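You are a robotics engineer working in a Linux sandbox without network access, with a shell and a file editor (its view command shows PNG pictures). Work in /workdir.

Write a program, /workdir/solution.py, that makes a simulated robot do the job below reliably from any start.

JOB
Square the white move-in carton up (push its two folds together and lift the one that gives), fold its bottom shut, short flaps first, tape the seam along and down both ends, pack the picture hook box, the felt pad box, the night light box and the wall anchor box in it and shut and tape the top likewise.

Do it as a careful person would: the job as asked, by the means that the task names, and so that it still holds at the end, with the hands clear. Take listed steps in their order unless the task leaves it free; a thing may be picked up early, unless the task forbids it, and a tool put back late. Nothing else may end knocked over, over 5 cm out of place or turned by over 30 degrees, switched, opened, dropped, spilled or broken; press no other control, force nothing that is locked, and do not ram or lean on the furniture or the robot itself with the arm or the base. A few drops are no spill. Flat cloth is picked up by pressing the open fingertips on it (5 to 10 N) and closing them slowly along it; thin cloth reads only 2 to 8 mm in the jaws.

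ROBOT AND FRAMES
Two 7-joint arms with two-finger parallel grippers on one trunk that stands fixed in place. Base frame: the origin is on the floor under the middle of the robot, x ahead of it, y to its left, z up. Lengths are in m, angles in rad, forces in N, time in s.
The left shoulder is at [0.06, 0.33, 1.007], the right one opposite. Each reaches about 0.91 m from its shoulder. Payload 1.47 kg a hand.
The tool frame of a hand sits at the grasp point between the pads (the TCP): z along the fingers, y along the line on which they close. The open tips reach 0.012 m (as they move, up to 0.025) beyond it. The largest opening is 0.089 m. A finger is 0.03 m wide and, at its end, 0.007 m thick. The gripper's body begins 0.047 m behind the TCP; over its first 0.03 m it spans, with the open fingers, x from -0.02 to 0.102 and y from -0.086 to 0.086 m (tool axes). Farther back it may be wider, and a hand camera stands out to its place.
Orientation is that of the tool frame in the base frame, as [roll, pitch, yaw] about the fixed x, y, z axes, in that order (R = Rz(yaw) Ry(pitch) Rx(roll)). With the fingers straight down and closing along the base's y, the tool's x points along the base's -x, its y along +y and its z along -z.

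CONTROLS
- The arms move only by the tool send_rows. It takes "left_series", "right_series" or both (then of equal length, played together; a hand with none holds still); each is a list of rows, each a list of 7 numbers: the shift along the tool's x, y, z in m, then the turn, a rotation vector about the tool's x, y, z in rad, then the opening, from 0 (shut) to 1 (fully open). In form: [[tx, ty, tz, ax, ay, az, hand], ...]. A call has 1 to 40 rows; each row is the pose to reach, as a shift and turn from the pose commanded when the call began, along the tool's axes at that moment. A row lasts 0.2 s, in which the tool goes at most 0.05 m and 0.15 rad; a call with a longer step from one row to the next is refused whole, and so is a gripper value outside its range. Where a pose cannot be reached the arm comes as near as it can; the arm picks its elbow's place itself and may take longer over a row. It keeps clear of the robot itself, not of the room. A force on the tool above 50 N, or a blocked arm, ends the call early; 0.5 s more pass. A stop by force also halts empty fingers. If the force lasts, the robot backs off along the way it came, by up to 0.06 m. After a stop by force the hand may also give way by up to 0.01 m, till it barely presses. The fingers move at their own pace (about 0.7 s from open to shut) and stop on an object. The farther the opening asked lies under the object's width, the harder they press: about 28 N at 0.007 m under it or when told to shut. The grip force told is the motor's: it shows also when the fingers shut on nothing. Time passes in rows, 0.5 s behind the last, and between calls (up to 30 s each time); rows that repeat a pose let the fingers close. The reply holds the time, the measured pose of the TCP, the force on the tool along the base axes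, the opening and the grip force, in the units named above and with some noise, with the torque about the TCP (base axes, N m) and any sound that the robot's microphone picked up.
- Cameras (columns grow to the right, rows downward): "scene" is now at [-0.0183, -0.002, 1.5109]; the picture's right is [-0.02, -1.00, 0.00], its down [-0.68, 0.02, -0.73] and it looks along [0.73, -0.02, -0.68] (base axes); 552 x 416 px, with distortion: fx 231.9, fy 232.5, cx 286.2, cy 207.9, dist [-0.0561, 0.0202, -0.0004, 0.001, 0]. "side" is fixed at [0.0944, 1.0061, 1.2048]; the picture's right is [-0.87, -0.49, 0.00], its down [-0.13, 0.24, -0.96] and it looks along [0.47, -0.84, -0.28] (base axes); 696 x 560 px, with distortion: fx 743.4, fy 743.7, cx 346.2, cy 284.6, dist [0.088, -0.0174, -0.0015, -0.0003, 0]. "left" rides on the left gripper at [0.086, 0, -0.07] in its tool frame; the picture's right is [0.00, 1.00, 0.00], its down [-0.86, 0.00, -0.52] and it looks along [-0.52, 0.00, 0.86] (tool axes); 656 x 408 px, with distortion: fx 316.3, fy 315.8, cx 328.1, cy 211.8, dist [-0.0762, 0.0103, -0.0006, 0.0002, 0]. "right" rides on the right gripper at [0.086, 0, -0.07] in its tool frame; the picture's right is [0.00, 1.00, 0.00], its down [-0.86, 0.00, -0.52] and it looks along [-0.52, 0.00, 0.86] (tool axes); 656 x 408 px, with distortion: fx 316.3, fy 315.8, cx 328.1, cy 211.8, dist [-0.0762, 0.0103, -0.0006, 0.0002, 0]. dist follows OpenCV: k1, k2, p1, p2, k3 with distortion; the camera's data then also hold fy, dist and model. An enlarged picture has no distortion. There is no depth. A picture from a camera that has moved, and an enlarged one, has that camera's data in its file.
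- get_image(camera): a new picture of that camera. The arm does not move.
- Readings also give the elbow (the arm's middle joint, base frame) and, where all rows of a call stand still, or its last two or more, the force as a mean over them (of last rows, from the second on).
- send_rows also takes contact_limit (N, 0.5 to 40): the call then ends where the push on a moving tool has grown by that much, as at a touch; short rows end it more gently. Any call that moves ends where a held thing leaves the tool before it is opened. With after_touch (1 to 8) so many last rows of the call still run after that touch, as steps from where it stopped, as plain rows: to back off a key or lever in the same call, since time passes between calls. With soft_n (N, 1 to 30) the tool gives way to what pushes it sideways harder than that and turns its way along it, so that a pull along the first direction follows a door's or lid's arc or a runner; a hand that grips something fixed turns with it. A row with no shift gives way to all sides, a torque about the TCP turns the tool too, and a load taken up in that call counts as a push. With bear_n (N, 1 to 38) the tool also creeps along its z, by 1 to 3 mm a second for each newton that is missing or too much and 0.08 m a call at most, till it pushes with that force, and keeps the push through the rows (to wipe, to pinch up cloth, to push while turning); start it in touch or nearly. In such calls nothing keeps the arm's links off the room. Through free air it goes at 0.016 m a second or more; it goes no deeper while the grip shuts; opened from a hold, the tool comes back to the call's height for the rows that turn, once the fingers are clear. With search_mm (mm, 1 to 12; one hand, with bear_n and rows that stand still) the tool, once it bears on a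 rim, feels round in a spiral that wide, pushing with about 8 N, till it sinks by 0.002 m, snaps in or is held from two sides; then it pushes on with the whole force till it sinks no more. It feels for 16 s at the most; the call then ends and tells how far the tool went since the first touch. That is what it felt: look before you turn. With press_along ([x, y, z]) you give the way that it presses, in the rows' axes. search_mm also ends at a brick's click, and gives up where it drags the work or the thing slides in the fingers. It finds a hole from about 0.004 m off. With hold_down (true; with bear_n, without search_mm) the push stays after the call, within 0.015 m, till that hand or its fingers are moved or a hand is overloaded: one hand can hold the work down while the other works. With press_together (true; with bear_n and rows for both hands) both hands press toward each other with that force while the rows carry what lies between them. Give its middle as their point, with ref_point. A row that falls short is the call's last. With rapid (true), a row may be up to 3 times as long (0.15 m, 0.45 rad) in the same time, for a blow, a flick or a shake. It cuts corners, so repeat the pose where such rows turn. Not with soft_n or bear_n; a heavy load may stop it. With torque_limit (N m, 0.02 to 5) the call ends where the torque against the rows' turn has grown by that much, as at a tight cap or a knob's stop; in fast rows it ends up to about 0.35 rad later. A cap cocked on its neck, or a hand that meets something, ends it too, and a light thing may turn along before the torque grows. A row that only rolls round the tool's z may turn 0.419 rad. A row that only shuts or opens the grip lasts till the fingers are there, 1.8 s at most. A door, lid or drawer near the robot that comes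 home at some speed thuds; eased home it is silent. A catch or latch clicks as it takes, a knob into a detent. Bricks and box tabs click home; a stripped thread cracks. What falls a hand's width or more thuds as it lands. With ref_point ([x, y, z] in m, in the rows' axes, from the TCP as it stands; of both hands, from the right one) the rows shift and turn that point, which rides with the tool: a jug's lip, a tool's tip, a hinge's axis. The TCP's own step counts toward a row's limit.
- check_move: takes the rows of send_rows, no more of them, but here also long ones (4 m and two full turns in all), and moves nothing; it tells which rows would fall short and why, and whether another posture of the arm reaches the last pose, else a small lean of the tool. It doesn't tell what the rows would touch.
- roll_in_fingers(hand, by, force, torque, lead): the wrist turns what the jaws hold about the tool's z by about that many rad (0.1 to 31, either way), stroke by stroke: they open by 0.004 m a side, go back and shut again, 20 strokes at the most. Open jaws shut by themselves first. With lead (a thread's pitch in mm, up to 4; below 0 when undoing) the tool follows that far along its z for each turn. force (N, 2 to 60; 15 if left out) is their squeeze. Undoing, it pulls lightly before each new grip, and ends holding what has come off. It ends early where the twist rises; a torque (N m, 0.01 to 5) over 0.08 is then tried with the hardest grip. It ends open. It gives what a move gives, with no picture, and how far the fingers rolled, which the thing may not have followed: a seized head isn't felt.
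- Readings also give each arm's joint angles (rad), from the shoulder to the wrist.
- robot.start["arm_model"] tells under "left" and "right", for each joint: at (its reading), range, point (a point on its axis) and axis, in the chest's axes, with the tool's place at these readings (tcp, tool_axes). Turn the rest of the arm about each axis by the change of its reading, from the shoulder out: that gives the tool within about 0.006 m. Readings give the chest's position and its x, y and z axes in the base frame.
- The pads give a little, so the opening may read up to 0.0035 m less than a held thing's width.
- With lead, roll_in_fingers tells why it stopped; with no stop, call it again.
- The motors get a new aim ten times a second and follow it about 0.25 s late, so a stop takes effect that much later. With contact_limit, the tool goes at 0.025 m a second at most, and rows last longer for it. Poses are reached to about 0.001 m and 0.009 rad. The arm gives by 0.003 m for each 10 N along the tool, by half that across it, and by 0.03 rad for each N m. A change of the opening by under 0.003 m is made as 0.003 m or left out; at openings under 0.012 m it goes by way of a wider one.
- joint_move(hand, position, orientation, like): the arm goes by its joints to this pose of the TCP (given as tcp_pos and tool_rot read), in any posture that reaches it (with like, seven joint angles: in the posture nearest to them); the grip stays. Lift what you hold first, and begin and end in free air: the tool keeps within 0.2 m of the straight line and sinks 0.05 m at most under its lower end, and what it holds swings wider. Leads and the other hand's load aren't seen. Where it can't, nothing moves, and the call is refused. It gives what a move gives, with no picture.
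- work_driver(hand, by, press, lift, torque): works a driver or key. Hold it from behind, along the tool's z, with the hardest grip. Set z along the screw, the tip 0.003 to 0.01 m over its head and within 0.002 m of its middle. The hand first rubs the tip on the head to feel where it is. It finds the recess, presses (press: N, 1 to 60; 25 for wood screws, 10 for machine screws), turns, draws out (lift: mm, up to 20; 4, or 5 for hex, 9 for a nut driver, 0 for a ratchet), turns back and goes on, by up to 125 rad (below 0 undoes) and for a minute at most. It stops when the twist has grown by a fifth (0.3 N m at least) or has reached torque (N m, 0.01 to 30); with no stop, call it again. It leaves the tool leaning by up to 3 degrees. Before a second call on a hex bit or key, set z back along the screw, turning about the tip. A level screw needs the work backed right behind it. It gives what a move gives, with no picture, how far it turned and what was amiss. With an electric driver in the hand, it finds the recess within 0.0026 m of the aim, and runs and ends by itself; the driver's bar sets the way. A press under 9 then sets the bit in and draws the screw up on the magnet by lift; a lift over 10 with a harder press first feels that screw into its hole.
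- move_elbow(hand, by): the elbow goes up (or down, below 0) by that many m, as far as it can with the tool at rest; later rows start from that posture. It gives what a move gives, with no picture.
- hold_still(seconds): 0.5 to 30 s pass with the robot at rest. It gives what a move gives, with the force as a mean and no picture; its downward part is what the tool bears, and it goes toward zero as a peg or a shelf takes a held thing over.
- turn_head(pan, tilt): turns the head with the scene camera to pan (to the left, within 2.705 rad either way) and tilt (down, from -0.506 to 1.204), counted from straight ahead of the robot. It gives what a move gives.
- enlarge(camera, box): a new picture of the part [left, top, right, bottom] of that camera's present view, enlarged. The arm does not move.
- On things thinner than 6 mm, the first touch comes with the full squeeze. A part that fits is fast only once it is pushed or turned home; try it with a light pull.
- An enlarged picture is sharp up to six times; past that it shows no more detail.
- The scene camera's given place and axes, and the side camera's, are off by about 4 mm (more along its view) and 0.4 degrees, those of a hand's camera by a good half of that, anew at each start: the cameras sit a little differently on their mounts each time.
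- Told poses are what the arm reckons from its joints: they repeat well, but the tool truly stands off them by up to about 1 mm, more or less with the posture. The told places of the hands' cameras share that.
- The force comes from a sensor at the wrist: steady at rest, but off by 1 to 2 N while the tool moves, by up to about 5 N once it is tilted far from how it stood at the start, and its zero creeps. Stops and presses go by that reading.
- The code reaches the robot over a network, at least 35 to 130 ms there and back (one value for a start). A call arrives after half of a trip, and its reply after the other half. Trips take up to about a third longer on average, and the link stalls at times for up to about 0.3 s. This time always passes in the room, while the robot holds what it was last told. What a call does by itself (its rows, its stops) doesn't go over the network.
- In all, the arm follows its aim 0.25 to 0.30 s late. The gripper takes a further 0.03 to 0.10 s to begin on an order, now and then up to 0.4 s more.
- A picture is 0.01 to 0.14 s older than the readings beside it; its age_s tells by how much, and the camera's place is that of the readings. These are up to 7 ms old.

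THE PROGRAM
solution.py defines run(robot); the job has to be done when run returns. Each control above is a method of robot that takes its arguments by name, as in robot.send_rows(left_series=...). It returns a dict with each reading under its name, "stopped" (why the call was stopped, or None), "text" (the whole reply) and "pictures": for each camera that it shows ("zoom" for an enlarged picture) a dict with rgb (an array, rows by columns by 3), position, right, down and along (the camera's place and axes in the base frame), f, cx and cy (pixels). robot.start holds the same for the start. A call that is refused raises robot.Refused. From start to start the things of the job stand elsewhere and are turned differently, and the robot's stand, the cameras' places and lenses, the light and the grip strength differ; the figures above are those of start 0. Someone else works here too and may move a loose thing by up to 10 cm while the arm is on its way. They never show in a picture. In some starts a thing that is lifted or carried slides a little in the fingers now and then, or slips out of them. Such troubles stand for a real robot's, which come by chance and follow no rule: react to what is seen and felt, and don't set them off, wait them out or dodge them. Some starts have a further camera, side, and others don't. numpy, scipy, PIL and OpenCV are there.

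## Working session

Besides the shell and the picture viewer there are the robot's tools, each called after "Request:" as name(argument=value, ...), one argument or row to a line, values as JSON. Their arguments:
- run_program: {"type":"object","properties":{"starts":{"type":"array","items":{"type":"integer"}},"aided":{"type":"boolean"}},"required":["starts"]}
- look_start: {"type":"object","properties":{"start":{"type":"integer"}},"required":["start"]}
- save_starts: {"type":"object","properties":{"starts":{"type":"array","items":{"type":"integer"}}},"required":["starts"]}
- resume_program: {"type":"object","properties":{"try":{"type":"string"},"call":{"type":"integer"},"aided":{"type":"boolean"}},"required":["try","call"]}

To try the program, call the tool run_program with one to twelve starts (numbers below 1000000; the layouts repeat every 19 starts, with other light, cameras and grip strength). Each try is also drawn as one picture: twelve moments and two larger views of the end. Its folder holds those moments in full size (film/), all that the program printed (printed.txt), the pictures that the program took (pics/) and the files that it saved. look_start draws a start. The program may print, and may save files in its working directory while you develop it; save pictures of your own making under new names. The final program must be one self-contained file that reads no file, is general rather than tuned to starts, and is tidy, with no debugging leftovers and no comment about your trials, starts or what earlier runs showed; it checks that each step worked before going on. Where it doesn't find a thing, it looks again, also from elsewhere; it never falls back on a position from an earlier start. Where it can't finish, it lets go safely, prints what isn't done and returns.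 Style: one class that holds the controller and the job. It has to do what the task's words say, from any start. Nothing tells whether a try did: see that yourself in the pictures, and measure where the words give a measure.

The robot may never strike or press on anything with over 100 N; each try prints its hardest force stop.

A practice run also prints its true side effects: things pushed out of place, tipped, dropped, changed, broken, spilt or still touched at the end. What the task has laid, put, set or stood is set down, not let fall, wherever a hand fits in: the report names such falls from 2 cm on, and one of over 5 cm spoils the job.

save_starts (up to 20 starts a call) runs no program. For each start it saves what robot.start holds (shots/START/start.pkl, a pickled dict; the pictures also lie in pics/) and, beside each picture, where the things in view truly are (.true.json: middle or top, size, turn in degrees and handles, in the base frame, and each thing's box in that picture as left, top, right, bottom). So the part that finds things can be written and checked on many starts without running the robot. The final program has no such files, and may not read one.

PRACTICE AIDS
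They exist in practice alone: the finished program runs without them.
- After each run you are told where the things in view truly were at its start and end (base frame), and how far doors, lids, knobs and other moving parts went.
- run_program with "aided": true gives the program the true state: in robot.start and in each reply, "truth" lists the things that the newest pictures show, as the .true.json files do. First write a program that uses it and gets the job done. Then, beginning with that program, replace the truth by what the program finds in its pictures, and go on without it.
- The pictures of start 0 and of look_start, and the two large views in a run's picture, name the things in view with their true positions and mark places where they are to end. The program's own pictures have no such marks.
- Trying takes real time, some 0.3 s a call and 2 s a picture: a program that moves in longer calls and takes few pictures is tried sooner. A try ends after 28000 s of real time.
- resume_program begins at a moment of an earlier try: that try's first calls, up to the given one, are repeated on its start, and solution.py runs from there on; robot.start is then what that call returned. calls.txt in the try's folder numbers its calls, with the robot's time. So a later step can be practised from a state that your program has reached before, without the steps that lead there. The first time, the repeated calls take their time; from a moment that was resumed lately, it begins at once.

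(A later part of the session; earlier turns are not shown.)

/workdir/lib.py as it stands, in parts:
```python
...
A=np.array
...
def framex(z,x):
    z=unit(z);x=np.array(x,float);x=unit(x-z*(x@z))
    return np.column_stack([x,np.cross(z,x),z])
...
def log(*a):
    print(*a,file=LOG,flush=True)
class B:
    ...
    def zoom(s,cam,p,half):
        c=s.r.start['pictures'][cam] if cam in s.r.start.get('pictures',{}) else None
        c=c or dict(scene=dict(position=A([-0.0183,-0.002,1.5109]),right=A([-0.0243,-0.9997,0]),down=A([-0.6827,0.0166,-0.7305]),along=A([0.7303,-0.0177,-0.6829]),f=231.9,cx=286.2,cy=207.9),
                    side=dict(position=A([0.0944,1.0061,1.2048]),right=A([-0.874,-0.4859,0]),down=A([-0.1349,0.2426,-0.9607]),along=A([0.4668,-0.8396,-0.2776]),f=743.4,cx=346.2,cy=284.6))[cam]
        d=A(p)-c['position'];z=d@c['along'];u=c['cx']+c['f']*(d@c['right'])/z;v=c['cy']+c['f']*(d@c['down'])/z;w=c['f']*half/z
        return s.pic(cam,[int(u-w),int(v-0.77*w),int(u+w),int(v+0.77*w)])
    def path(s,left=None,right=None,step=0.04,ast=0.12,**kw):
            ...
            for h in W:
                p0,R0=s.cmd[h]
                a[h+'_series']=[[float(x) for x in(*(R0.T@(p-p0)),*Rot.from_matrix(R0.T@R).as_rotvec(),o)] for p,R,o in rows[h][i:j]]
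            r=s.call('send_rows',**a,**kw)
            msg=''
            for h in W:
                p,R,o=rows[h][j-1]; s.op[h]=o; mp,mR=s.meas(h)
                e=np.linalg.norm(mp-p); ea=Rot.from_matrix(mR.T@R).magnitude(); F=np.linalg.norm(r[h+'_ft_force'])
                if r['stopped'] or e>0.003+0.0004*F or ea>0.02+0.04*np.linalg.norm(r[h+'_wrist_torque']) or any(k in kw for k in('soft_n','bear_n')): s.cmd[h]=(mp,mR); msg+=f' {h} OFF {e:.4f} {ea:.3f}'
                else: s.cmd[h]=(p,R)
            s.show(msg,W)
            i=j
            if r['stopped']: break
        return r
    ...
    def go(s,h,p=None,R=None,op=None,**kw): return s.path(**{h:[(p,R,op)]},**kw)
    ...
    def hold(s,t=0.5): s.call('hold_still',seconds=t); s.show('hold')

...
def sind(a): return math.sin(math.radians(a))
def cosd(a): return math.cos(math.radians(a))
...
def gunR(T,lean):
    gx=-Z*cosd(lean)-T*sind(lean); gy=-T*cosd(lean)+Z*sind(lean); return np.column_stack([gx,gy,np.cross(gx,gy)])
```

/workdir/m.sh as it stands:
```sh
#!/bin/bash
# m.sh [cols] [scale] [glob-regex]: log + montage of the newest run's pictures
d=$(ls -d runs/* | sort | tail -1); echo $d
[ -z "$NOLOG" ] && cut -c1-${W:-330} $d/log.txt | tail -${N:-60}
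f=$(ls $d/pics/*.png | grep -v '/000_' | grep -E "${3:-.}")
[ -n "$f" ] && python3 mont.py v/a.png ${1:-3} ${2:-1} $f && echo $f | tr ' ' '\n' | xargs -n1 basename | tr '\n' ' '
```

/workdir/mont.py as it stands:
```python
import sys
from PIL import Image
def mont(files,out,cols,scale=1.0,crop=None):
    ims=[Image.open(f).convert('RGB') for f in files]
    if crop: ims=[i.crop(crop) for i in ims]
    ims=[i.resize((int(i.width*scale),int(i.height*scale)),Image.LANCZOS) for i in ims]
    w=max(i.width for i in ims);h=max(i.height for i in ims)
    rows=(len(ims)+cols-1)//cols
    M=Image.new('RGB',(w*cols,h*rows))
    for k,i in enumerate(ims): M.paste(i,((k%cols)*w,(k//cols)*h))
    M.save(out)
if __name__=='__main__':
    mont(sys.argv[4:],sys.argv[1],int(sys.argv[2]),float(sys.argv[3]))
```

Request:
resume_program(
  try="009_start1",
  call=33,
  aided=true,
)

```text
start 1: the program ran to its end; ended at 101 s after 43 calls; force stops 0; side effects: mk carton left bottom is still touched; mk gun is still touched; picture: runs/010_start1/film.png
truly, at the start (base frame, m): picture hook box middle [0.652, 0.213, 0.766], turned -79.0 degrees; white move-in carton inside top [0.545, -0.23, 0.818], turned -90.0 degrees; felt pad box middle [0.674, 0.099, 0.763], turned -79.0 degrees; night light box middle [0.75, 0.233, 0.768], turned -79.0 degrees; wall anchor box middle [0.772, 0.119, 0.765], turned -79.0 degrees; white move-in carton left bottom flap middle [0.505, -0.195, 0.748], turned to 0.0 degrees (shut 90.0, open 0.0); white move-in carton front bottom flap middle [0.501, -0.23, 0.742], turned to 0.0 degrees (shut 90.0, open 0.0); white move-in carton left wall middle [0.59, -0.195, 0.748], turned to 2.0 degrees (shut 90.0, open 0.0);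 white move-in carton back bottom flap middle [0.501, -0.38, 0.751], turned to 0.0 degrees (shut 90.0, open 0.0); white move-in carton right bottom flap middle [0.505, -0.415, 0.744], turned to -0.0 degrees (shut 90.0, open 0.0); white move-in carton back wall middle [0.59, -0.38, 0.751], turned to 178.0 degrees (shut 90.0, open 0.0); white move-in carton left top flap middle [0.675, -0.195, 0.748], turned to 0.0 degrees (shut 90.0, open 0.0); white move-in carton front top flap middle [0.679, -0.23, 0.742], turned to 0.0 degrees (shut 90.0, open 0.0); white move-in carton right wall middle [0.59, -0.415, 0.744], turned to 2.0 degrees (shut 90.0, open 0.0); white move-in carton back top flap middle [0.679, -0.38, 0.751], turned to 0.0 degrees (shut 90.0, open 0.0); white move-in carton right top flap middle [0.675, -0.415, 0.744], turned to -0.0 degrees (shut 90.0, open 0.0)
truly, at the end (base frame, m): white move-in carton middle [0.591, -0.232, 0.742], turned -90.0 degrees; picture hook box middle [0.652, 0.213, 0.766], turned -79.0 degrees; white move-in carton inside top [0.546, -0.232, 0.819], turned -90.0 degrees; felt pad box middle [0.674, 0.099, 0.763], turned -79.0 degrees; night light box middle [0.75, 0.233, 0.768], turned -79.0 degrees; wall anchor box middle [0.772, 0.119, 0.765], turned -79.0 degrees; white move-in carton left bottom flap middle [0.506, -0.196, 0.748], turned to 0.4 degrees (shut 90.0, open 0.0); red tape gun middle [0.682, -0.422, 0.918], turned 173.0 degrees; white move-in carton front bottom flap middle [0.502, -0.231, 0.742], turned to -0.0 degrees (shut 90.0, open 0.0); white move-in carton left wall middle [0.591, -0.197, 0.748], turned to 2.0 degrees (shut 90.0, open 0.0); white move-in carton left top flap middle [0.676, -0.197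, 0.748], turned to 0.0 degrees (shut 90.0, open 0.0); white move-in carton front top flap middle [0.68, -0.232, 0.742], turned to 0.0 degrees (shut 90.0, open 0.0); white move-in carton back top flap middle [0.679, -0.382, 0.751], turned to 0.5 degrees (shut 90.0, open 0.0); white move-in carton back wall middle [0.591, -0.382, 0.751], turned to 178.0 degrees (shut 90.0, open 0.0); white move-in carton back bottom flap middle [0.502, -0.381, 0.751], turned to 0.0 degrees (shut 90.0, open 0.0); white move-in carton right bottom flap middle [0.506, -0.416, 0.744], turned to -0.0 degrees (shut 90.0, open 0.0)
truly, parts that move: white move-in carton left bottom flap turns from 90 (shut) to 0 (open) degrees: 0 at the start, 0 to 0.4 on the way, 0.4 at the end; white move-in carton front bottom flap turns from 90 (shut) to 0 (open) degrees: 0 at the start, 0 to 0 on the way, -0 at the end; white move-in carton left wall turns from 90 (shut) to 0 (open) degrees: 2 at the start, 2 to 2 on the way, 2 at the end; white move-in carton back bottom flap turns from 90 (shut) to 0 (open) degrees: 0 at the start, 0 to 0 on the way, 0 at the end; white move-in carton right bottom flap turns from 90 (shut) to 0 (open) degrees: -0 at the start, -0 to -0 on the way, -0 at the end; white move-in carton back wall turns from 90 (shut) to 0 (open) degrees: 178 at the start, 178 to 178 on the way, 178 at the end; white move-in carton left top flap turns from 90 (shut) to 0 (open) degrees: 0 at the start, 0 to 0 on the way, 0 at the end; white move-in carton front top flap turns from 90 (shut) to 0 (open) degrees: 0 at the start, 0 to 0 on the way, 0 at the end
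```

```bash
cd /workdir; W=150 ./m.sh 3 1 zoom
```

```text
runs/010_start1
1 t=46.8 L[0.5834, -0.1521, 0.7951] F[-0.9, 0.3, -0.8] w0.0  | lw=2 gun[0.593, -0.37, 0.934]y-26.0t90
2 t=48.2 L[0.503, -0.1275, 0.7947] F[-0.8, 0.2, -0.8] w0.0  | lw=2 gun[0.593, -0.37, 0.934]y-25.0t90
3 t=49.8 L[0.5042, -0.1284, 0.7744] F[-1.1, 0.6, 3.1] w0.0  | lw=2 gun[0.592, -0.37, 0.935]y-24.0t90
4 t=51.3 R[0.5874, -0.4826, 0.9829] F[0.1, 0.0, -4.2] w0.0221  | lw=2 gun[0.592, -0.501, 0.926]y14.0t90
5 t=52.1 R[0.587, -0.4828, 0.9662] F[0.0, 0.1, -3.8] w0.0221  | lw=2 gun[0.591, -0.501, 0.91]y-18.0t90
6 t=53.6 R[0.5871, -0.4827, 0.9628] F[0.2, 0.1, -2.5] w0.0221  right OFF 0.0148 0.001 stopped in row 5 (right hand): the force on the tool changed by 
7 t=54.5 R[0.5865, -0.4837, 0.9616] F[0.4, -0.2, 3.4] w0.0221  | lw=2 gun[0.591, -0.502, 0.905]y36.0t90
8 t=56.0 L[0.5043, -0.1281, 0.7766] F[-1.5, 1.2, 3.1] w0.0 R[0.5865, -0.4838, 0.9616] F[0.5, -0.2, 3.5] w0.0221 hold | lw=2 gun[0.591, -0.502, 0.905]y
9 t=57.5 R[0.5874, -0.4442, 0.9623] F[-0.3, -0.8, 4.4] w0.0221  | lw=2 gun[0.592, -0.462, 0.906]y30.0t90
[0.21, 0.19, 0.06]
10 t=58.5 R[0.5868, -0.4334, 0.9725] F[0.1, -0.2, -4.0] w0.0221  | lw=2 gun[0.591, -0.452, 0.916]y69.0t90
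11 pic scene
12 t=60.5 R[0.5872, -0.5366, 0.9324] F[0.3, 0.3, -3.9] w0.0221  | C[0.591, -0.232, 0.742]y-90.0t0 lw=2 gun[0.591, -0.521, 0.875]y90.0t90
13 t=61.4 R[0.5867, -0.536, 0.9177] F[0.0, 0.0, -3.7] w0.0221  | C[0.591, -0.232, 0.742]y-90.0t0 lw=2 gun[0.591, -0.52, 0.861]y90.0t90
14 t=63.0 R[0.5868, -0.5359, 0.912] F[0.0, 0.3, -3.0] w0.0221  right OFF 0.0139 0.008 stopped in row 5 (right hand): the force on the tool changed by 
15 t=64.0 R[0.5868, -0.5357, 0.9105] F[0.2, -0.5, 1.1] w0.0221  | C[0.591, -0.232, 0.742]y-90.0t0 lw=2 gun[0.591, -0.519, 0.854]y90.0t90
16 t=65.5 L[0.5041, -0.128, 0.7755] F[-0.8, 0.4, 0.8] w0.0 R[0.5864, -0.5359, 0.9102] F[0.2, -0.8, 1.9] w0.0221 hold | C[0.591, -0.232, 0.742]y-90.0t0
17 t=67.0 R[0.5864, -0.496, 0.9103] F[0.2, -0.5, 1.3] w0.0221  | C[0.591, -0.232, 0.742]y-90.0t0 lw=2 gun[0.591, -0.479, 0.853]y90.0t90
[0.49, 0.04, -0.02]
18 t=68.0 R[0.5872, -0.486, 0.9231] F[0.1, 0.1, -4.1] w0.0221  | C[0.591, -0.232, 0.742]y-90.0t0 lw=2 gun[0.591, -0.47, 0.866]y90.0t90
19 pic scene
20 t=70.9 R[0.5874, -0.3475, 0.9557] F[0.1, 0.0, -4.1] w0.0221  | C[0.591, -0.232, 0.742]y-90.0t0 lw=2 gun[0.591, -0.395, 0.927]y-92.0t89
21 t=71.7 R[0.588, -0.3478, 0.9403] F[-0.2, 0.0, -3.9] w0.0221  | C[0.591, -0.232, 0.742]y-90.0t0 lw=2 gun[0.592, -0.395, 0.912]y-92.0t89
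22 t=73.8 R[0.5881, -0.3475, 0.9312] F[-0.3, 0.1, -1.5] w0.0221  right OFF 0.0084 0.019 stopped in row 7 (right hand): the force on the tool changed b
23 t=74.7 R[0.5885, -0.3474, 0.9301] F[-0.1, 0.0, 0.7] w0.0221  | C[0.591, -0.232, 0.742]y-90.0t0 lw=2 gun[0.592, -0.396, 0.903]y-92.0t90
24 t=76.2 L[0.5043, -0.1281, 0.7765] F[-1.3, 0.5, 2.4] w0.0 R[0.5874, -0.3474, 0.9298] F[0.3, -0.1, 1.9] w0.0221 hold | C[0.591, -0.232, 0.743]y-90.0t
25 t=77.7 R[0.587, -0.3075, 0.9302] F[-0.5, -0.6, 1.4] w0.0221  | C[0.591, -0.232, 0.742]y-90.0t0 lw=2 gun[0.591, -0.356, 0.903]y-92.0t90
[-0.43, -0.03, 0.02]
26 t=78.7 R[0.5869, -0.2974, 0.9431] F[-0.1, 0.1, -4.0] w0.0221  | C[0.591, -0.232, 0.742]y-90.0t0 lw=2 gun[0.591, -0.345, 0.915]y-92.0t89
27 pic scene
28 t=80.8 R[0.5867, -0.2986, 0.9843] F[0.1, -0.3, -3.6] w0.0221  | C[0.591, -0.232, 0.742]y-90.0t0 lw=2 gun[0.591, -0.316, 0.932]y174.0t89
29 t=81.7 R[0.5865, -0.298, 0.9668] F[-0.5, 0.3, -4.0] w0.0221  | C[0.591, -0.232, 0.742]y-90.0t0 lw=2 gun[0.591, -0.316, 0.915]y171.0t89
30 t=83.7 R[0.5864, -0.2981, 0.9578] F[-0.2, 0.4, -2.3] w0.0221  right OFF 0.0098 0.010 stopped in row 7 (right hand): the force on the tool changed b
31 t=84.5 R[0.5869, -0.298, 0.9576] F[-0.2, -0.4, 4.0] w0.0221  | C[0.591, -0.232, 0.742]y-90.0t0 lw=2 gun[0.591, -0.315, 0.905]y138.0t89
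32 t=86.1 L[0.5042, -0.128, 0.7754] F[-0.9, 0.1, -0.4] w0.0 R[0.5864, -0.2982, 0.9574] F[-0.6, -0.1, 3.8] w0.0221 hold | C[0.591, -0.232, 0.742]y-90.0
33 t=87.5 R[0.5864, -0.258, 0.9562] F[0.1, -0.2, 0.7] w0.0221  | C[0.591, -0.232, 0.742]y-90.0t0 lw=2 gun[0.591, -0.275, 0.904]y135.0t89
[0.14, -0.05, 0.01]
34 t=88.6 R[0.5869, -0.2493, 0.9693] F[-0.1, 0.2, -4.1] w0.0221  | C[0.591, -0.232, 0.742]y-90.0t0 lw=2 gun[0.591, -0.267, 0.917]y146.0t89
35 pic scene
36 t=91.9 R[0.6776, -0.4537, 0.9829] F[0.1, 0.5, -4.0] w0.0221  | C[0.591, -0.232, 0.742]y-90.0t0 lw=2 gun[0.682, -0.471, 0.93]y173.0t89
37 t=92.7 R[0.6774, -0.4532, 0.9668] F[0.0, 0.2, -4.2] w0.0221  | C[0.591, -0.232, 0.742]y-90.0t0 lw=2 gun[0.682, -0.471, 0.914]y176.0t89
38 t=94.8 R[0.6765, -0.4535, 0.9581] F[-0.1, 0.1, -1.6] w0.0221  right OFF 0.0101 0.005 stopped in row 7 (right hand): the force on the tool changed b
39 t=95.6 R[0.6771, -0.4534, 0.9576] F[-0.4, -0.3, 2.4] w0.0221  | C[0.591, -0.232, 0.742]y-90.0t0 lw=2 gun[0.681, -0.471, 0.905]y156.0t89
40 t=97.2 L[0.504, -0.1278, 0.7759] F[-0.7, 0.3, 1.7] w0.0 R[0.6769, -0.4534, 0.9577] F[0.0, -0.2, 3.1] w0.0221 hold | C[0.591, -0.232, 0.742]y-90.0t0
41 t=98.6 R[0.6772, -0.4136, 0.9579] F[-0.1, -0.9, 4.8] w0.0221  | C[0.591, -0.232, 0.742]y-90.0t0 lw=2 gun[0.681, -0.432, 0.905]y155.0t89
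[0.15, 0.01, 0.02]
42 t=100.5 R[0.6775, -0.4036, 0.9706] F[0.0, -0.1, -3.9] w0.0221  | C[0.591, -0.232, 0.742]y-90.0t0 lw=2 gun[0.682, -0.422, 0.918]y174.0t89
43 pic scene
056_zoom.png 065_zoom.png 075_zoom.png 085_zoom.png 095_zoom.png 
```

View /workdir/v/a.png

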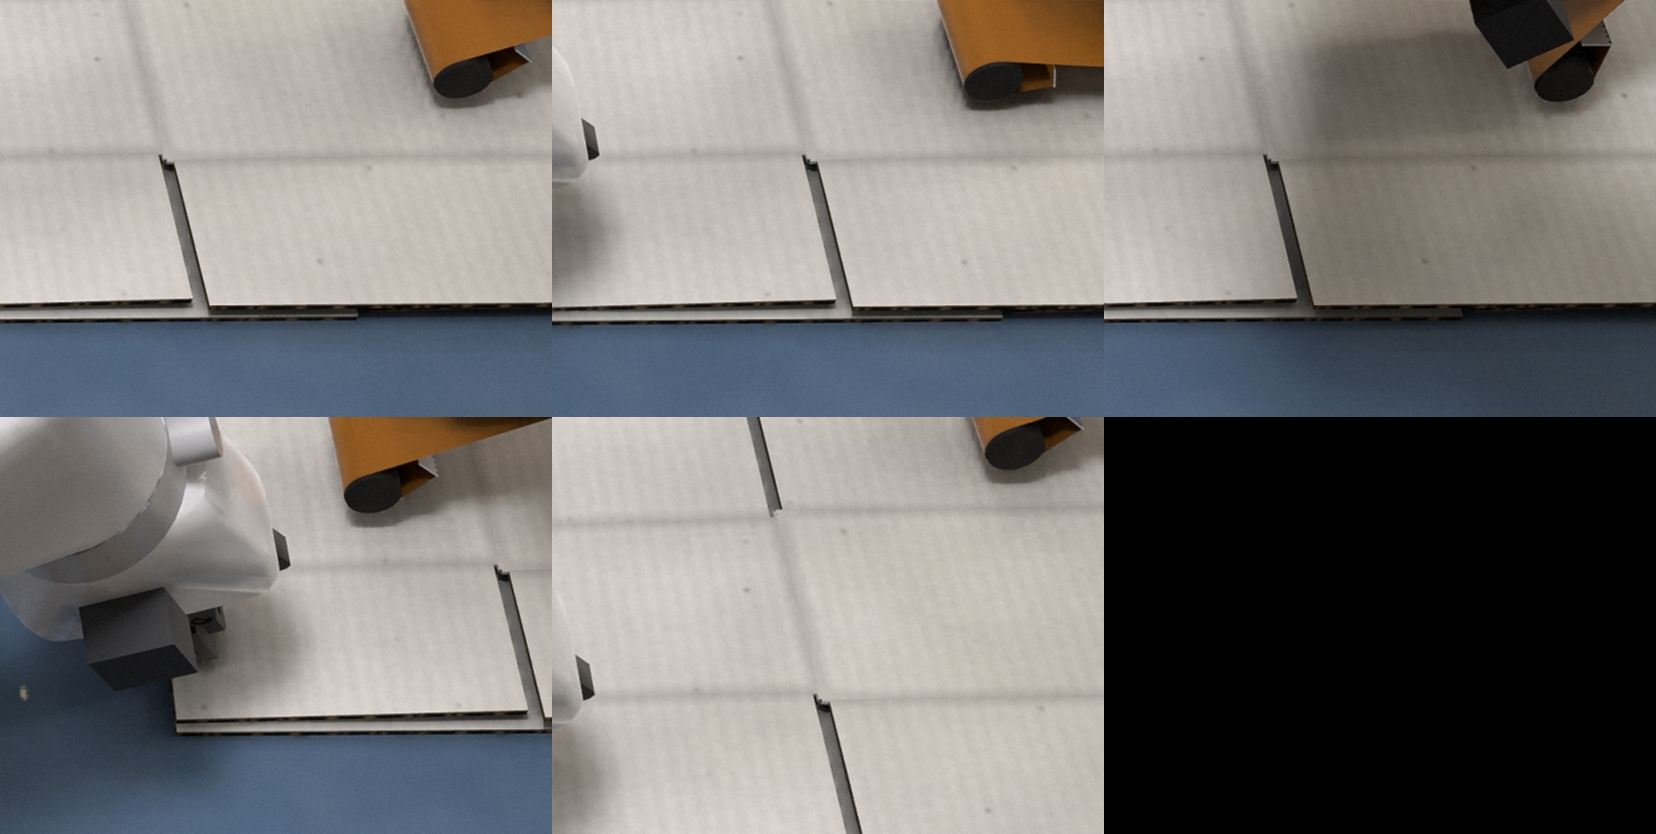

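```bash
cd /workdir; python3 - <<'EOF'
s=open('lib.py').read()
s=s.replace("if r['stopped'] or e>0.003+0.0004*F or ea>0.02+0.04*np.linalg.norm(r[h+'_wrist_torque']) or any","if r['stopped'] or 'out of reach' in r['text'] or any")
s=s.replace("else: s.cmd[h]=(p,R)","else:\n                    s.cmd[h]=(p,R)\n                    if e>0.003: msg+=f' {h[0]}err{(mp-p).round(4)}'")
open('lib.py','w').write(s)
EOF
cat > e.py <<'EOF'
def run(robot):
    b=B(robot)
    Rg=framex([sind(45),0,-cosd(45)],[0,0,1]); g=A([0.562,-0.592,0.773]); off=A([0.76,-0.625,0.77])-g
    def pose(p,lean): G=gunR(T,lean); return A(p)-G@off,G@Rg
    def stroke(x,y,z,lean,dz,L=0.04):
        b.go('right',*pose([x,y,0.785],lean))
        b.go('right',*pose([x,y,z+0.004],lean))
        b.go('right',*pose([x,y,0.75],lean),contact_limit=3,step=0.002)
        b.go('right',b.cmd['right'][0]-[0,0,dz],step=0.002); b.hold(1)
        b.go('right',b.cmd['right'][0]+T*L,step=0.01); log(b.last['right_wrist_torque'])
        b.go('right',b.cmd['right'][0]+T*0.01+[0,0,0.025],step=0.01)
        b.zoom('scene',[x,y+0.03,0.8],0.15)
    T=A([0,1.,0])
    stroke(0.59,-0.45,0.762,0,0.012)
    b.go('left',b.cmd['left'][0]+[0,0.02,0.04]);b.go('left',b.cmd['left'][0]+[0,0.15,0.04])
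    T=A([-1,0.,0])
    stroke(0.60,-0.197,0.76,0,0.008,0.06)
    stroke(0.60,-0.197,0.76,45,0.008,0.06)
EOF
cat lib.py e.py > solution.py; cat runs/010_start1/calls.txt | tail -1
```

```text
76 100.6 s enlarge
```

Request:
resume_program(
  try="010_start1",
  call=76,
  aided=true,
)

```text
start 1: the program crashed; ended at 118 s after 14 calls; force stops 0; side effects: mk gun is still touched; picture: runs/011_start1/film.png
truly, at the start (base frame, m): picture hook box middle [0.652, 0.213, 0.766], turned -79.0 degrees; white move-in carton inside top [0.545, -0.23, 0.818], turned -90.0 degrees; felt pad box middle [0.674, 0.099, 0.763], turned -79.0 degrees; night light box middle [0.75, 0.233, 0.768], turned -79.0 degrees; wall anchor box middle [0.772, 0.119, 0.765], turned -79.0 degrees; white move-in carton left bottom flap middle [0.505, -0.195, 0.748], turned to 0.0 degrees (shut 90.0, open 0.0); white move-in carton front bottom flap middle [0.501, -0.23, 0.742], turned to 0.0 degrees (shut 90.0, open 0.0); white move-in carton left wall middle [0.59, -0.195, 0.748], turned to 2.0 degrees (shut 90.0, open 0.0); white move-in carton back bottom flap middle [0.501, -0.38, 0.751], turned to 0.0 degrees (shut 90.0, open 0.0); white move-in carton right bottom flap middle [0.505, -0.415, 0.744], turned to -0.0 degrees (shut 90.0, open 0.0); white move-in carton back wall middle [0.59, -0.38, 0.751], turned to 178.0 degrees (shut 90.0, open 0.0); white move-in carton left top flap middle [0.675, -0.195, 0.748], turned to 0.0 degrees (shut 90.0, open 0.0); white move-in carton front top flap middle [0.679, -0.23, 0.742], turned to 0.0 degrees (shut 90.0, open 0.0); white move-in carton right wall middle [0.59, -0.415, 0.744], turned to 2.0 degrees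 (shut 90.0, open 0.0); white move-in carton back top flap middle [0.679, -0.38, 0.751], turned to 0.0 degrees (shut 90.0, open 0.0); white move-in carton right top flap middle [0.675, -0.415, 0.744], turned to -0.0 degrees (shut 90.0, open 0.0)
truly, at the end (base frame, m): white move-in carton middle [0.591, -0.232, 0.742], turned -90.0 degrees; picture hook box middle [0.652, 0.213, 0.766], turned -79.0 degrees; white move-in carton inside top [0.547, -0.232, 0.819], turned -90.0 degrees; felt pad box middle [0.674, 0.099, 0.763], turned -79.0 degrees; night light box middle [0.75, 0.233, 0.768], turned -79.0 degrees; wall anchor box middle [0.772, 0.119, 0.765], turned -79.0 degrees; red tape gun middle [0.619, -0.354, 0.922], turned -172.0 degrees; white move-in carton back wall middle [0.591, -0.382, 0.751], turned to 178.0 degrees (shut 90.0, open 0.0); white move-in carton back top flap middle [0.679, -0.382, 0.751], turned to 0.4 degrees (shut 90.0, open 0.0); white move-in carton right wall middle [0.59, -0.417, 0.744], turned to 2.0 degrees (shut 90.0, open 0.0); white move-in carton back bottom flap middle [0.502, -0.381, 0.751], turned to 0.0 degrees (shut 90.0, open 0.0); white move-in carton right top flap middle [0.675, -0.417, 0.744], turned to -0.0 degrees (shut 90.0, open 0.0); white move-in carton left bottom flap middle [0.506, -0.196, 0.748], turned to 0.4 degrees (shut 90.0, open 0.0); white move-in carton right bottom flap middle [0.506, -0.416, 0.744], turned to 0.0 degrees (shut 90.0, open 0.0); spares board middle [0.712, 0.166, 0.744], turned -79.0 degrees; white move-in carton front top flap middle [0.68, -0.232, 0.742], turned to 0.0 degrees (shut 90.0, open 0.0)
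truly, parts that move: white move-in carton left bottom flap turns from 90 (shut) to 0 (open) degrees: 0 at the start, 0 to 0.5 on the way, 0.4 at the end; white move-in carton front bottom flap turns from 90 (shut) to 0 (open) degrees: 0 at the start, -0.1 to 0 on the way, -0 at the end; white move-in carton left wall turns from 90 (shut) to 0 (open) degrees: 2 at the start, 2 to 2 on the way, 2 at the end; white move-in carton back bottom flap turns from 90 (shut) to 0 (open) degrees: 0 at the start, 0 to 0 on the way, 0 at the end; white move-in carton right bottom flap turns from 90 (shut) to 0 (open) degrees: -0 at the start, -0 to -0 on the way, 0 at the end; white move-in carton back wall turns from 90 (shut) to 0 (open) degrees: 178 at the start, 178 to 178 on the way, 178 at the end; white move-in carton left top flap turns from 90 (shut) to 0 (open) degrees: 0 at the start, 0 to 0 on the way, 0 at the end; white move-in carton front top flap turns from 90 (shut) to 0 (open) degrees: 0 at the start, 0 to 0 on the way, 0 at the end
Traceback (most recent call last):
  File "solution.py", line 124, in run
    stroke(0.60,-0.197,0.76,0,0.008,0.06)
    ~~~~~~^^^^^^^^^^^^^^^^^^^^^^^^^^^^^^^
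  File "solution.py", line 115, in stroke
    b.go('right',*pose([x,y,0.75],lean),contact_limit=3,step=0.002)
    ~~~~^^^^^^^^^^^^^^^^^^^^^^^^^^^^^^^^^^^^^^^^^^^^^^^^^^^^^^^^^^^
  File "solution.py", line 95, in go
    def go(s,h,p=None,R=None,op=None,**kw): return s.path(**{h:[(p,R,op)]},**kw)
                                                   ~~~~~~^^^^^^^^^^^^^^^^^^^^^^^
  File "solution.py", line 78, in path
    r=s.call('send_rows',**a,**kw)
  File "solution.py", line 39, in call
    r=getattr(s.r,name)(**kw); s.n+=1; s.note(r)
Refused: row 1 steps farther than a row can; nothing moved
```

```bash
cd /workdir; W=170 ./m.sh 3 1 zoom
```

```text
runs/011_start1
1 t=102.8 R[0.5874, -0.4827, 0.9824] F[-0.1, 0.1, -3.8] w0.0221  | C[0.591, -0.232, 0.742]y-90.0t0 lw=2 rw=2 gun[0.591, -0.501, 0.93]y170.0t89
2 t=103.7 R[0.5873, -0.4823, 0.9635] F[-0.2, 0.0, -3.9] w0.0221  | C[0.591, -0.232, 0.742]y-90.0t0 lw=2 rw=2 gun[0.591, -0.5, 0.911]y170.0t89
3 t=105.3 R[0.587, -0.4819, 0.9583] F[0.0, 0.1, -2.6] w0.0221  right OFF 0.0104 0.001 stopped in row 5 (right hand): the force on the tool changed by as much as was asked
4 t=107.1 R[0.5884, -0.4821, 0.9546] F[-1.4, -1.2, 11.6] w0.0221  rerr[ 0.0014 -0.0002  0.0083] | C[0.591, -0.232, 0.745]y-90.0t2 lw=2 rw=2 gun[0.593, -0.5, 0.902]y103.0t
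5 t=108.7 L[0.5044, -0.1284, 0.781] F[-3.0, 3.0, 7.1] w0.0 R[0.5884, -0.4822, 0.9546] F[-1.5, -1.2, 11.5] w0.0221 hold | C[0.591, -0.232, 0.745]y-90.0t2 lw=2 rw=2 gun[0.5
6 t=110.1 R[0.5893, -0.4436, 0.956] F[1.4, -2.1, 14.2] w0.0221  rerr[ 0.0023 -0.0017  0.0097] | C[0.591, -0.232, 0.745]y-90.0t2 lw=2 rw=2 gun[0.594, -0.461, 0.904]y86.0t9
[0.27, -0.05, -0.02]
7 t=111.4 R[0.587, -0.4323, 0.9708] F[-0.1, 0.1, -3.9] w0.0221  | C[0.591, -0.232, 0.742]y-90.0t0 lw=2 rw=2 gun[0.591, -0.45, 0.919]y156.0t89
8 pic scene
9 t=112.5 L[0.5036, -0.1077, 0.8148] F[-1.3, 0.3, -0.6] w0.0  | C[0.591, -0.232, 0.742]y-90.0t0 lw=2 rw=2 gun[0.591, -0.45, 0.919]y155.0t89
10 t=113.9 L[0.5035, 0.0416, 0.8547] F[-1.5, 0.2, -1.0] w0.0  | C[0.591, -0.232, 0.742]y-90.0t0 lw=2 rw=2 gun[0.591, -0.45, 0.919]y157.0t89
11 t=115.8 R[0.605, -0.3443, 0.9761] F[-0.1, 0.2, -3.8] w0.0221  right OFF 0.1472 0.975 right hand out of reach, approached as far as the arm can: row 6 (row 6: joint 7 a
12 t=116.6 R[0.6056, -0.343, 0.9758] F[0.0, 0.2, -4.1] w0.0221  right OFF 0.1463 0.969 right hand out of reach, approached as far as the arm can: row 1 (row 1: joint 7 at
13 t=117.8 R[0.6057, -0.3411, 0.9746] F[-0.1, 0.2, -3.9] w0.0221  right OFF 0.0770 0.516 right hand out of reach, approached as far as the arm can: row 3 (row 3: joint 7 
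096_zoom.png 106_zoom.png 
```

View /workdir/v/a.png

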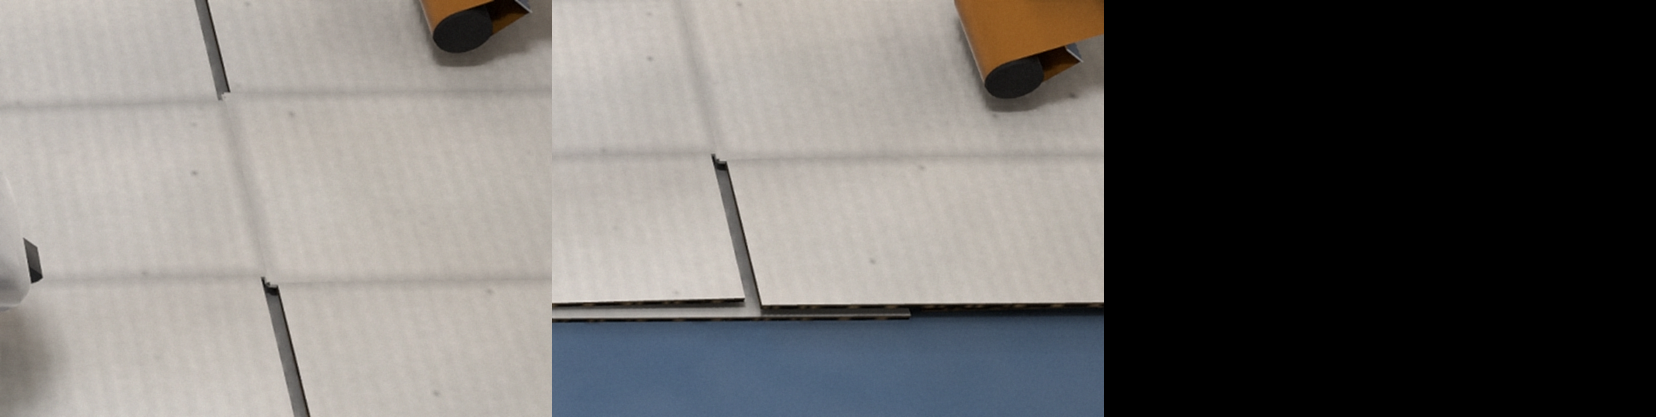

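```bash
cd /workdir; ls; cat lib.py; cat m.sh; cat e.py; ls runs
```

```text
cam.py
e.py
exp1.py
kin.py
lib.py
lib0.py
m.sh
mont.py
pics
plan.py
runs
shots
solution.py
start0
summ.py
t.py
v
import numpy as np, json, math, pickle
from scipy.spatial.transform import Rotation as Rot
from PIL import Image
np.set_printoptions(precision=4,suppress=True,linewidth=200)
A=np.array
def rpy(r): return Rot.from_euler('xyz',r).as_matrix()
def torpy(R): return Rot.from_matrix(R).as_euler('xyz').tolist()
def unit(v): v=np.array(v,float); return v/np.linalg.norm(v)
def rot(axis,deg): return Rot.from_rotvec(unit(axis)*math.radians(deg)).as_matrix()
def frame(z,y):
    z=unit(z);y=np.array(y,float);y=unit(y-z*(y@z))
    return np.column_stack([np.cross(y,z),y,z])
def framex(z,x):
    z=unit(z);x=np.array(x,float);x=unit(x-z*(x@z))
    return np.column_stack([x,np.cross(z,x),z])
LOG=open('log.txt','w') if __name__!='lib' else None
def log(*a):
    print(*a,file=LOG,flush=True)
class B:
    def __init__(s,robot):
        s.r=robot; s.last=robot.start; s.n=0; s.truths=[]
        s.cmd={h:s.meas(h) for h in('left','right')}
        s.op={h:(1.0 if s.last[h+'_width']>0.087 else 0.0 if s.last[h+'_finger_force']>5 else s.last[h+'_width']/0.089) for h in s.cmd}
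        s.T={}
        s.note(robot.start)
    def meas(s,h): return (np.array(s.last[h+'_tcp_pos']),rpy(s.last[h+'_tool_rot']))
    def note(s,r):
        for t in r.get('truth') or []: s.T[t['name'].replace('white move-in carton','C').strip()]=t
        s.cur={t['name'].replace('white move-in carton','C').strip():t for t in r.get('truth') or []}
        s.truths.append((s.n,s.cur)); pickle.dump(s.truths,open('truths.pkl','wb'))
    def state(s):
        o=[]
        for n,t in sorted(s.cur.items()):
            if 'now' in t:
                if abs(t['now'])>0.5 and not n.endswith(('back wall',)): o.append(''.join(w[0] if w!='back' else 'k' for w in n.split()[1:])+'=%g'%t['now'])
            elif n=='C' or n=='red tape gun' and t['centre'][2]>0.7695: o.append(f"{n[-3:]}{t['centre']}y{t['yaw']}t{t['tilt']}")
        return ' '.join(o)
    def call(s,name,**kw):
        r=getattr(s.r,name)(**kw); s.n+=1; s.note(r)
        if 'left_tcp_pos' in r: s.last=r
        return r
    def pic(s,cam,box=None):
        r=s.call('get_image',camera=cam) if box is None else s.call('enlarge',camera=cam,box=list(box))
        log(s.n,'pic',cam)
        return list(r['pictures'].values())[0]
    def zoom(s,cam,p,half):
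        c=s.r.start['pictures'][cam] if cam in s.r.start.get('pictures',{}) else None
        c=c or dict(scene=dict(position=A([-0.0183,-0.002,1.5109]),right=A([-0.0243,-0.9997,0]),down=A([-0.6827,0.0166,-0.7305]),along=A([0.7303,-0.0177,-0.6829]),f=231.9,cx=286.2,cy=207.9),
                    side=dict(position=A([0.0944,1.0061,1.2048]),right=A([-0.874,-0.4859,0]),down=A([-0.1349,0.2426,-0.9607]),along=A([0.4668,-0.8396,-0.2776]),f=743.4,cx=346.2,cy=284.6))[cam]
        d=A(p)-c['position'];z=d@c['along'];u=c['cx']+c['f']*(d@c['right'])/z;v=c['cy']+c['f']*(d@c['down'])/z;w=c['f']*half/z
        return s.pic(cam,[int(u-w),int(v-0.77*w),int(u+w),int(v+0.77*w)])
    def path(s,left=None,right=None,step=0.04,ast=0.12,**kw):
        """lists of (p,R,op) waypoints, equal length if both"""
        W={h:w for h,w in(('left',left),('right',right)) if w}
        N=len(next(iter(W.values()))); rows={h:[] for h in W}; cur={h:(*s.cmd[h],s.op[h]) for h in W}
        for i in range(N):
            nx={}
            n=1
            for h in W:
                w=list(W[h][i])+[None]*3
                nx[h]=(cur[h][0] if w[0] is None else np.array(w[0],float),cur[h][1] if w[1] is None else w[1],cur[h][2] if w[2] is None else w[2])
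                n=max(n,math.ceil(np.linalg.norm(nx[h][0]-cur[h][0])/step-1e-6),math.ceil(Rot.from_matrix(cur[h][1].T@nx[h][1]).magnitude()/ast-1e-6))
            for h in W:
                rv=Rot.from_matrix(cur[h][1].T@nx[h][1]).as_rotvec()
                for k in range(1,n+1):
                    rows[h].append((cur[h][0]+(nx[h][0]-cur[h][0])*k/n,cur[h][1]@Rot.from_rotvec(rv*k/n).as_matrix(),nx[h][2]))
                cur[h]=nx[h]
        M=len(next(iter(rows.values()))); i=0
        while i<M:
            j=min(M,i+40)
            for h in W:
                for k in range(i,j):
                    if Rot.from_matrix(s.cmd[h][1].T@rows[h][k][1]).magnitude()>2.6: j=k;break
            a={}
            for h in W:
                p0,R0=s.cmd[h]
                a[h+'_series']=[[float(x) for x in(*(R0.T@(p-p0)),*Rot.from_matrix(R0.T@R).as_rotvec(),o)] for p,R,o in rows[h][i:j]]
            r=s.call('send_rows',**a,**kw)
            msg=''
            for h in W:
                p,R,o=rows[h][j-1]; s.op[h]=o; mp,mR=s.meas(h)
                e=np.linalg.norm(mp-p); ea=Rot.from_matrix(mR.T@R).magnitude(); F=np.linalg.norm(r[h+'_ft_force'])
                if r['stopped'] or 'out of reach' in r['text'] or any(k in kw for k in('soft_n','bear_n')): s.cmd[h]=(mp,mR); msg+=f' {h} OFF {e:.4f} {ea:.3f}'
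                else:
                    s.cmd[h]=(p,R)
                    if e>0.003: msg+=f' {h[0]}err{(mp-p).round(4)}'
            s.show(msg,W)
            i=j
            if r['stopped']: break
        return r
    def show(s,msg='',W=('left','right')):
        r=s.last
        extra=[l for l in r['text'].split('\n') if not l.startswith(('clock','left_','right_','chest','head','left joints','right joints','stops so far'))]
        log(s.n,'t=%.1f'%r['clock'],*[f"{h[0].upper()}{r[h+'_tcp_pos']} F{r[h+'_ft_force']} w{r[h+'_width']}" for h in W],msg,*[e[:90] for e in extra],'|',s.state())
    def go(s,h,p=None,R=None,op=None,**kw): return s.path(**{h:[(p,R,op)]},**kw)
    def jm(s,h,p,R,like=None):
        kw={} if like is None else dict(like=[float(x) for x in like])
        s.call('joint_move',hand=h,position=[float(x) for x in p],orientation=torpy(R),**kw); s.cmd[h]=s.meas(h); s.show('jm',[h]); log('   q',s.last[h+'_joint angles'])
    def hold(s,t=0.5): s.call('hold_still',seconds=t); s.show('hold')

def tip(p,R): return A(p,float)-R[:,2]*0.0245
def sind(a): return math.sin(math.radians(a))
def cosd(a): return math.cos(math.radians(a))
DOWN=framex([0,0,-1],[-1,0,0])
Z=A([0,0,1.])
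def gunR(T,lean):
    gx=-Z*cosd(lean)-T*sind(lean); gy=-T*cosd(lean)+Z*sind(lean); return np.column_stack([gx,gy,np.cross(gx,gy)])
#!/bin/bash
# m.sh [cols] [scale] [glob-regex]: log + montage of the newest run's pictures
d=$(ls -d runs/* | sort | tail -1); echo $d
[ -z "$NOLOG" ] && cut -c1-${W:-330} $d/log.txt | tail -${N:-60}
f=$(ls $d/pics/*.png | grep -v '/000_' | grep -E "${3:-.}")
[ -n "$f" ] && python3 mont.py v/a.png ${1:-3} ${2:-1} $f && echo $f | tr ' ' '\n' | xargs -n1 basename | tr '\n' ' '
def run(robot):
    b=B(robot)
    Rg=framex([sind(45),0,-cosd(45)],[0,0,1]); g=A([0.562,-0.592,0.773]); off=A([0.76,-0.625,0.77])-g
    def pose(p,lean): G=gunR(T,lean); return A(p)-G@off,G@Rg
    def stroke(x,y,z,lean,dz,L=0.04):
        b.go('right',*pose([x,y,0.785],lean))
        b.go('right',*pose([x,y,z+0.004],lean))
        b.go('right',*pose([x,y,0.75],lean),contact_limit=3,step=0.002)
        b.go('right',b.cmd['right'][0]-[0,0,dz],step=0.002); b.hold(1)
        b.go('right',b.cmd['right'][0]+T*L,step=0.01); log(b.last['right_wrist_torque'])
        b.go('right',b.cmd['right'][0]+T*0.01+[0,0,0.025],step=0.01)
        b.zoom('scene',[x,y+0.03,0.8],0.15)
    T=A([0,1.,0])
    stroke(0.59,-0.45,0.762,0,0.012)
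    b.go('left',b.cmd['left'][0]+[0,0.02,0.04]);b.go('left',b.cmd['left'][0]+[0,0.15,0.04])
    T=A([-1,0.,0])
    stroke(0.60,-0.197,0.76,0,0.008,0.06)
    stroke(0.60,-0.197,0.76,45,0.008,0.06)
002_start0
003_start12
004_start1
005_start1
006_start1
007_start1
008_start1
009_start1
010_start1
011_start1
```

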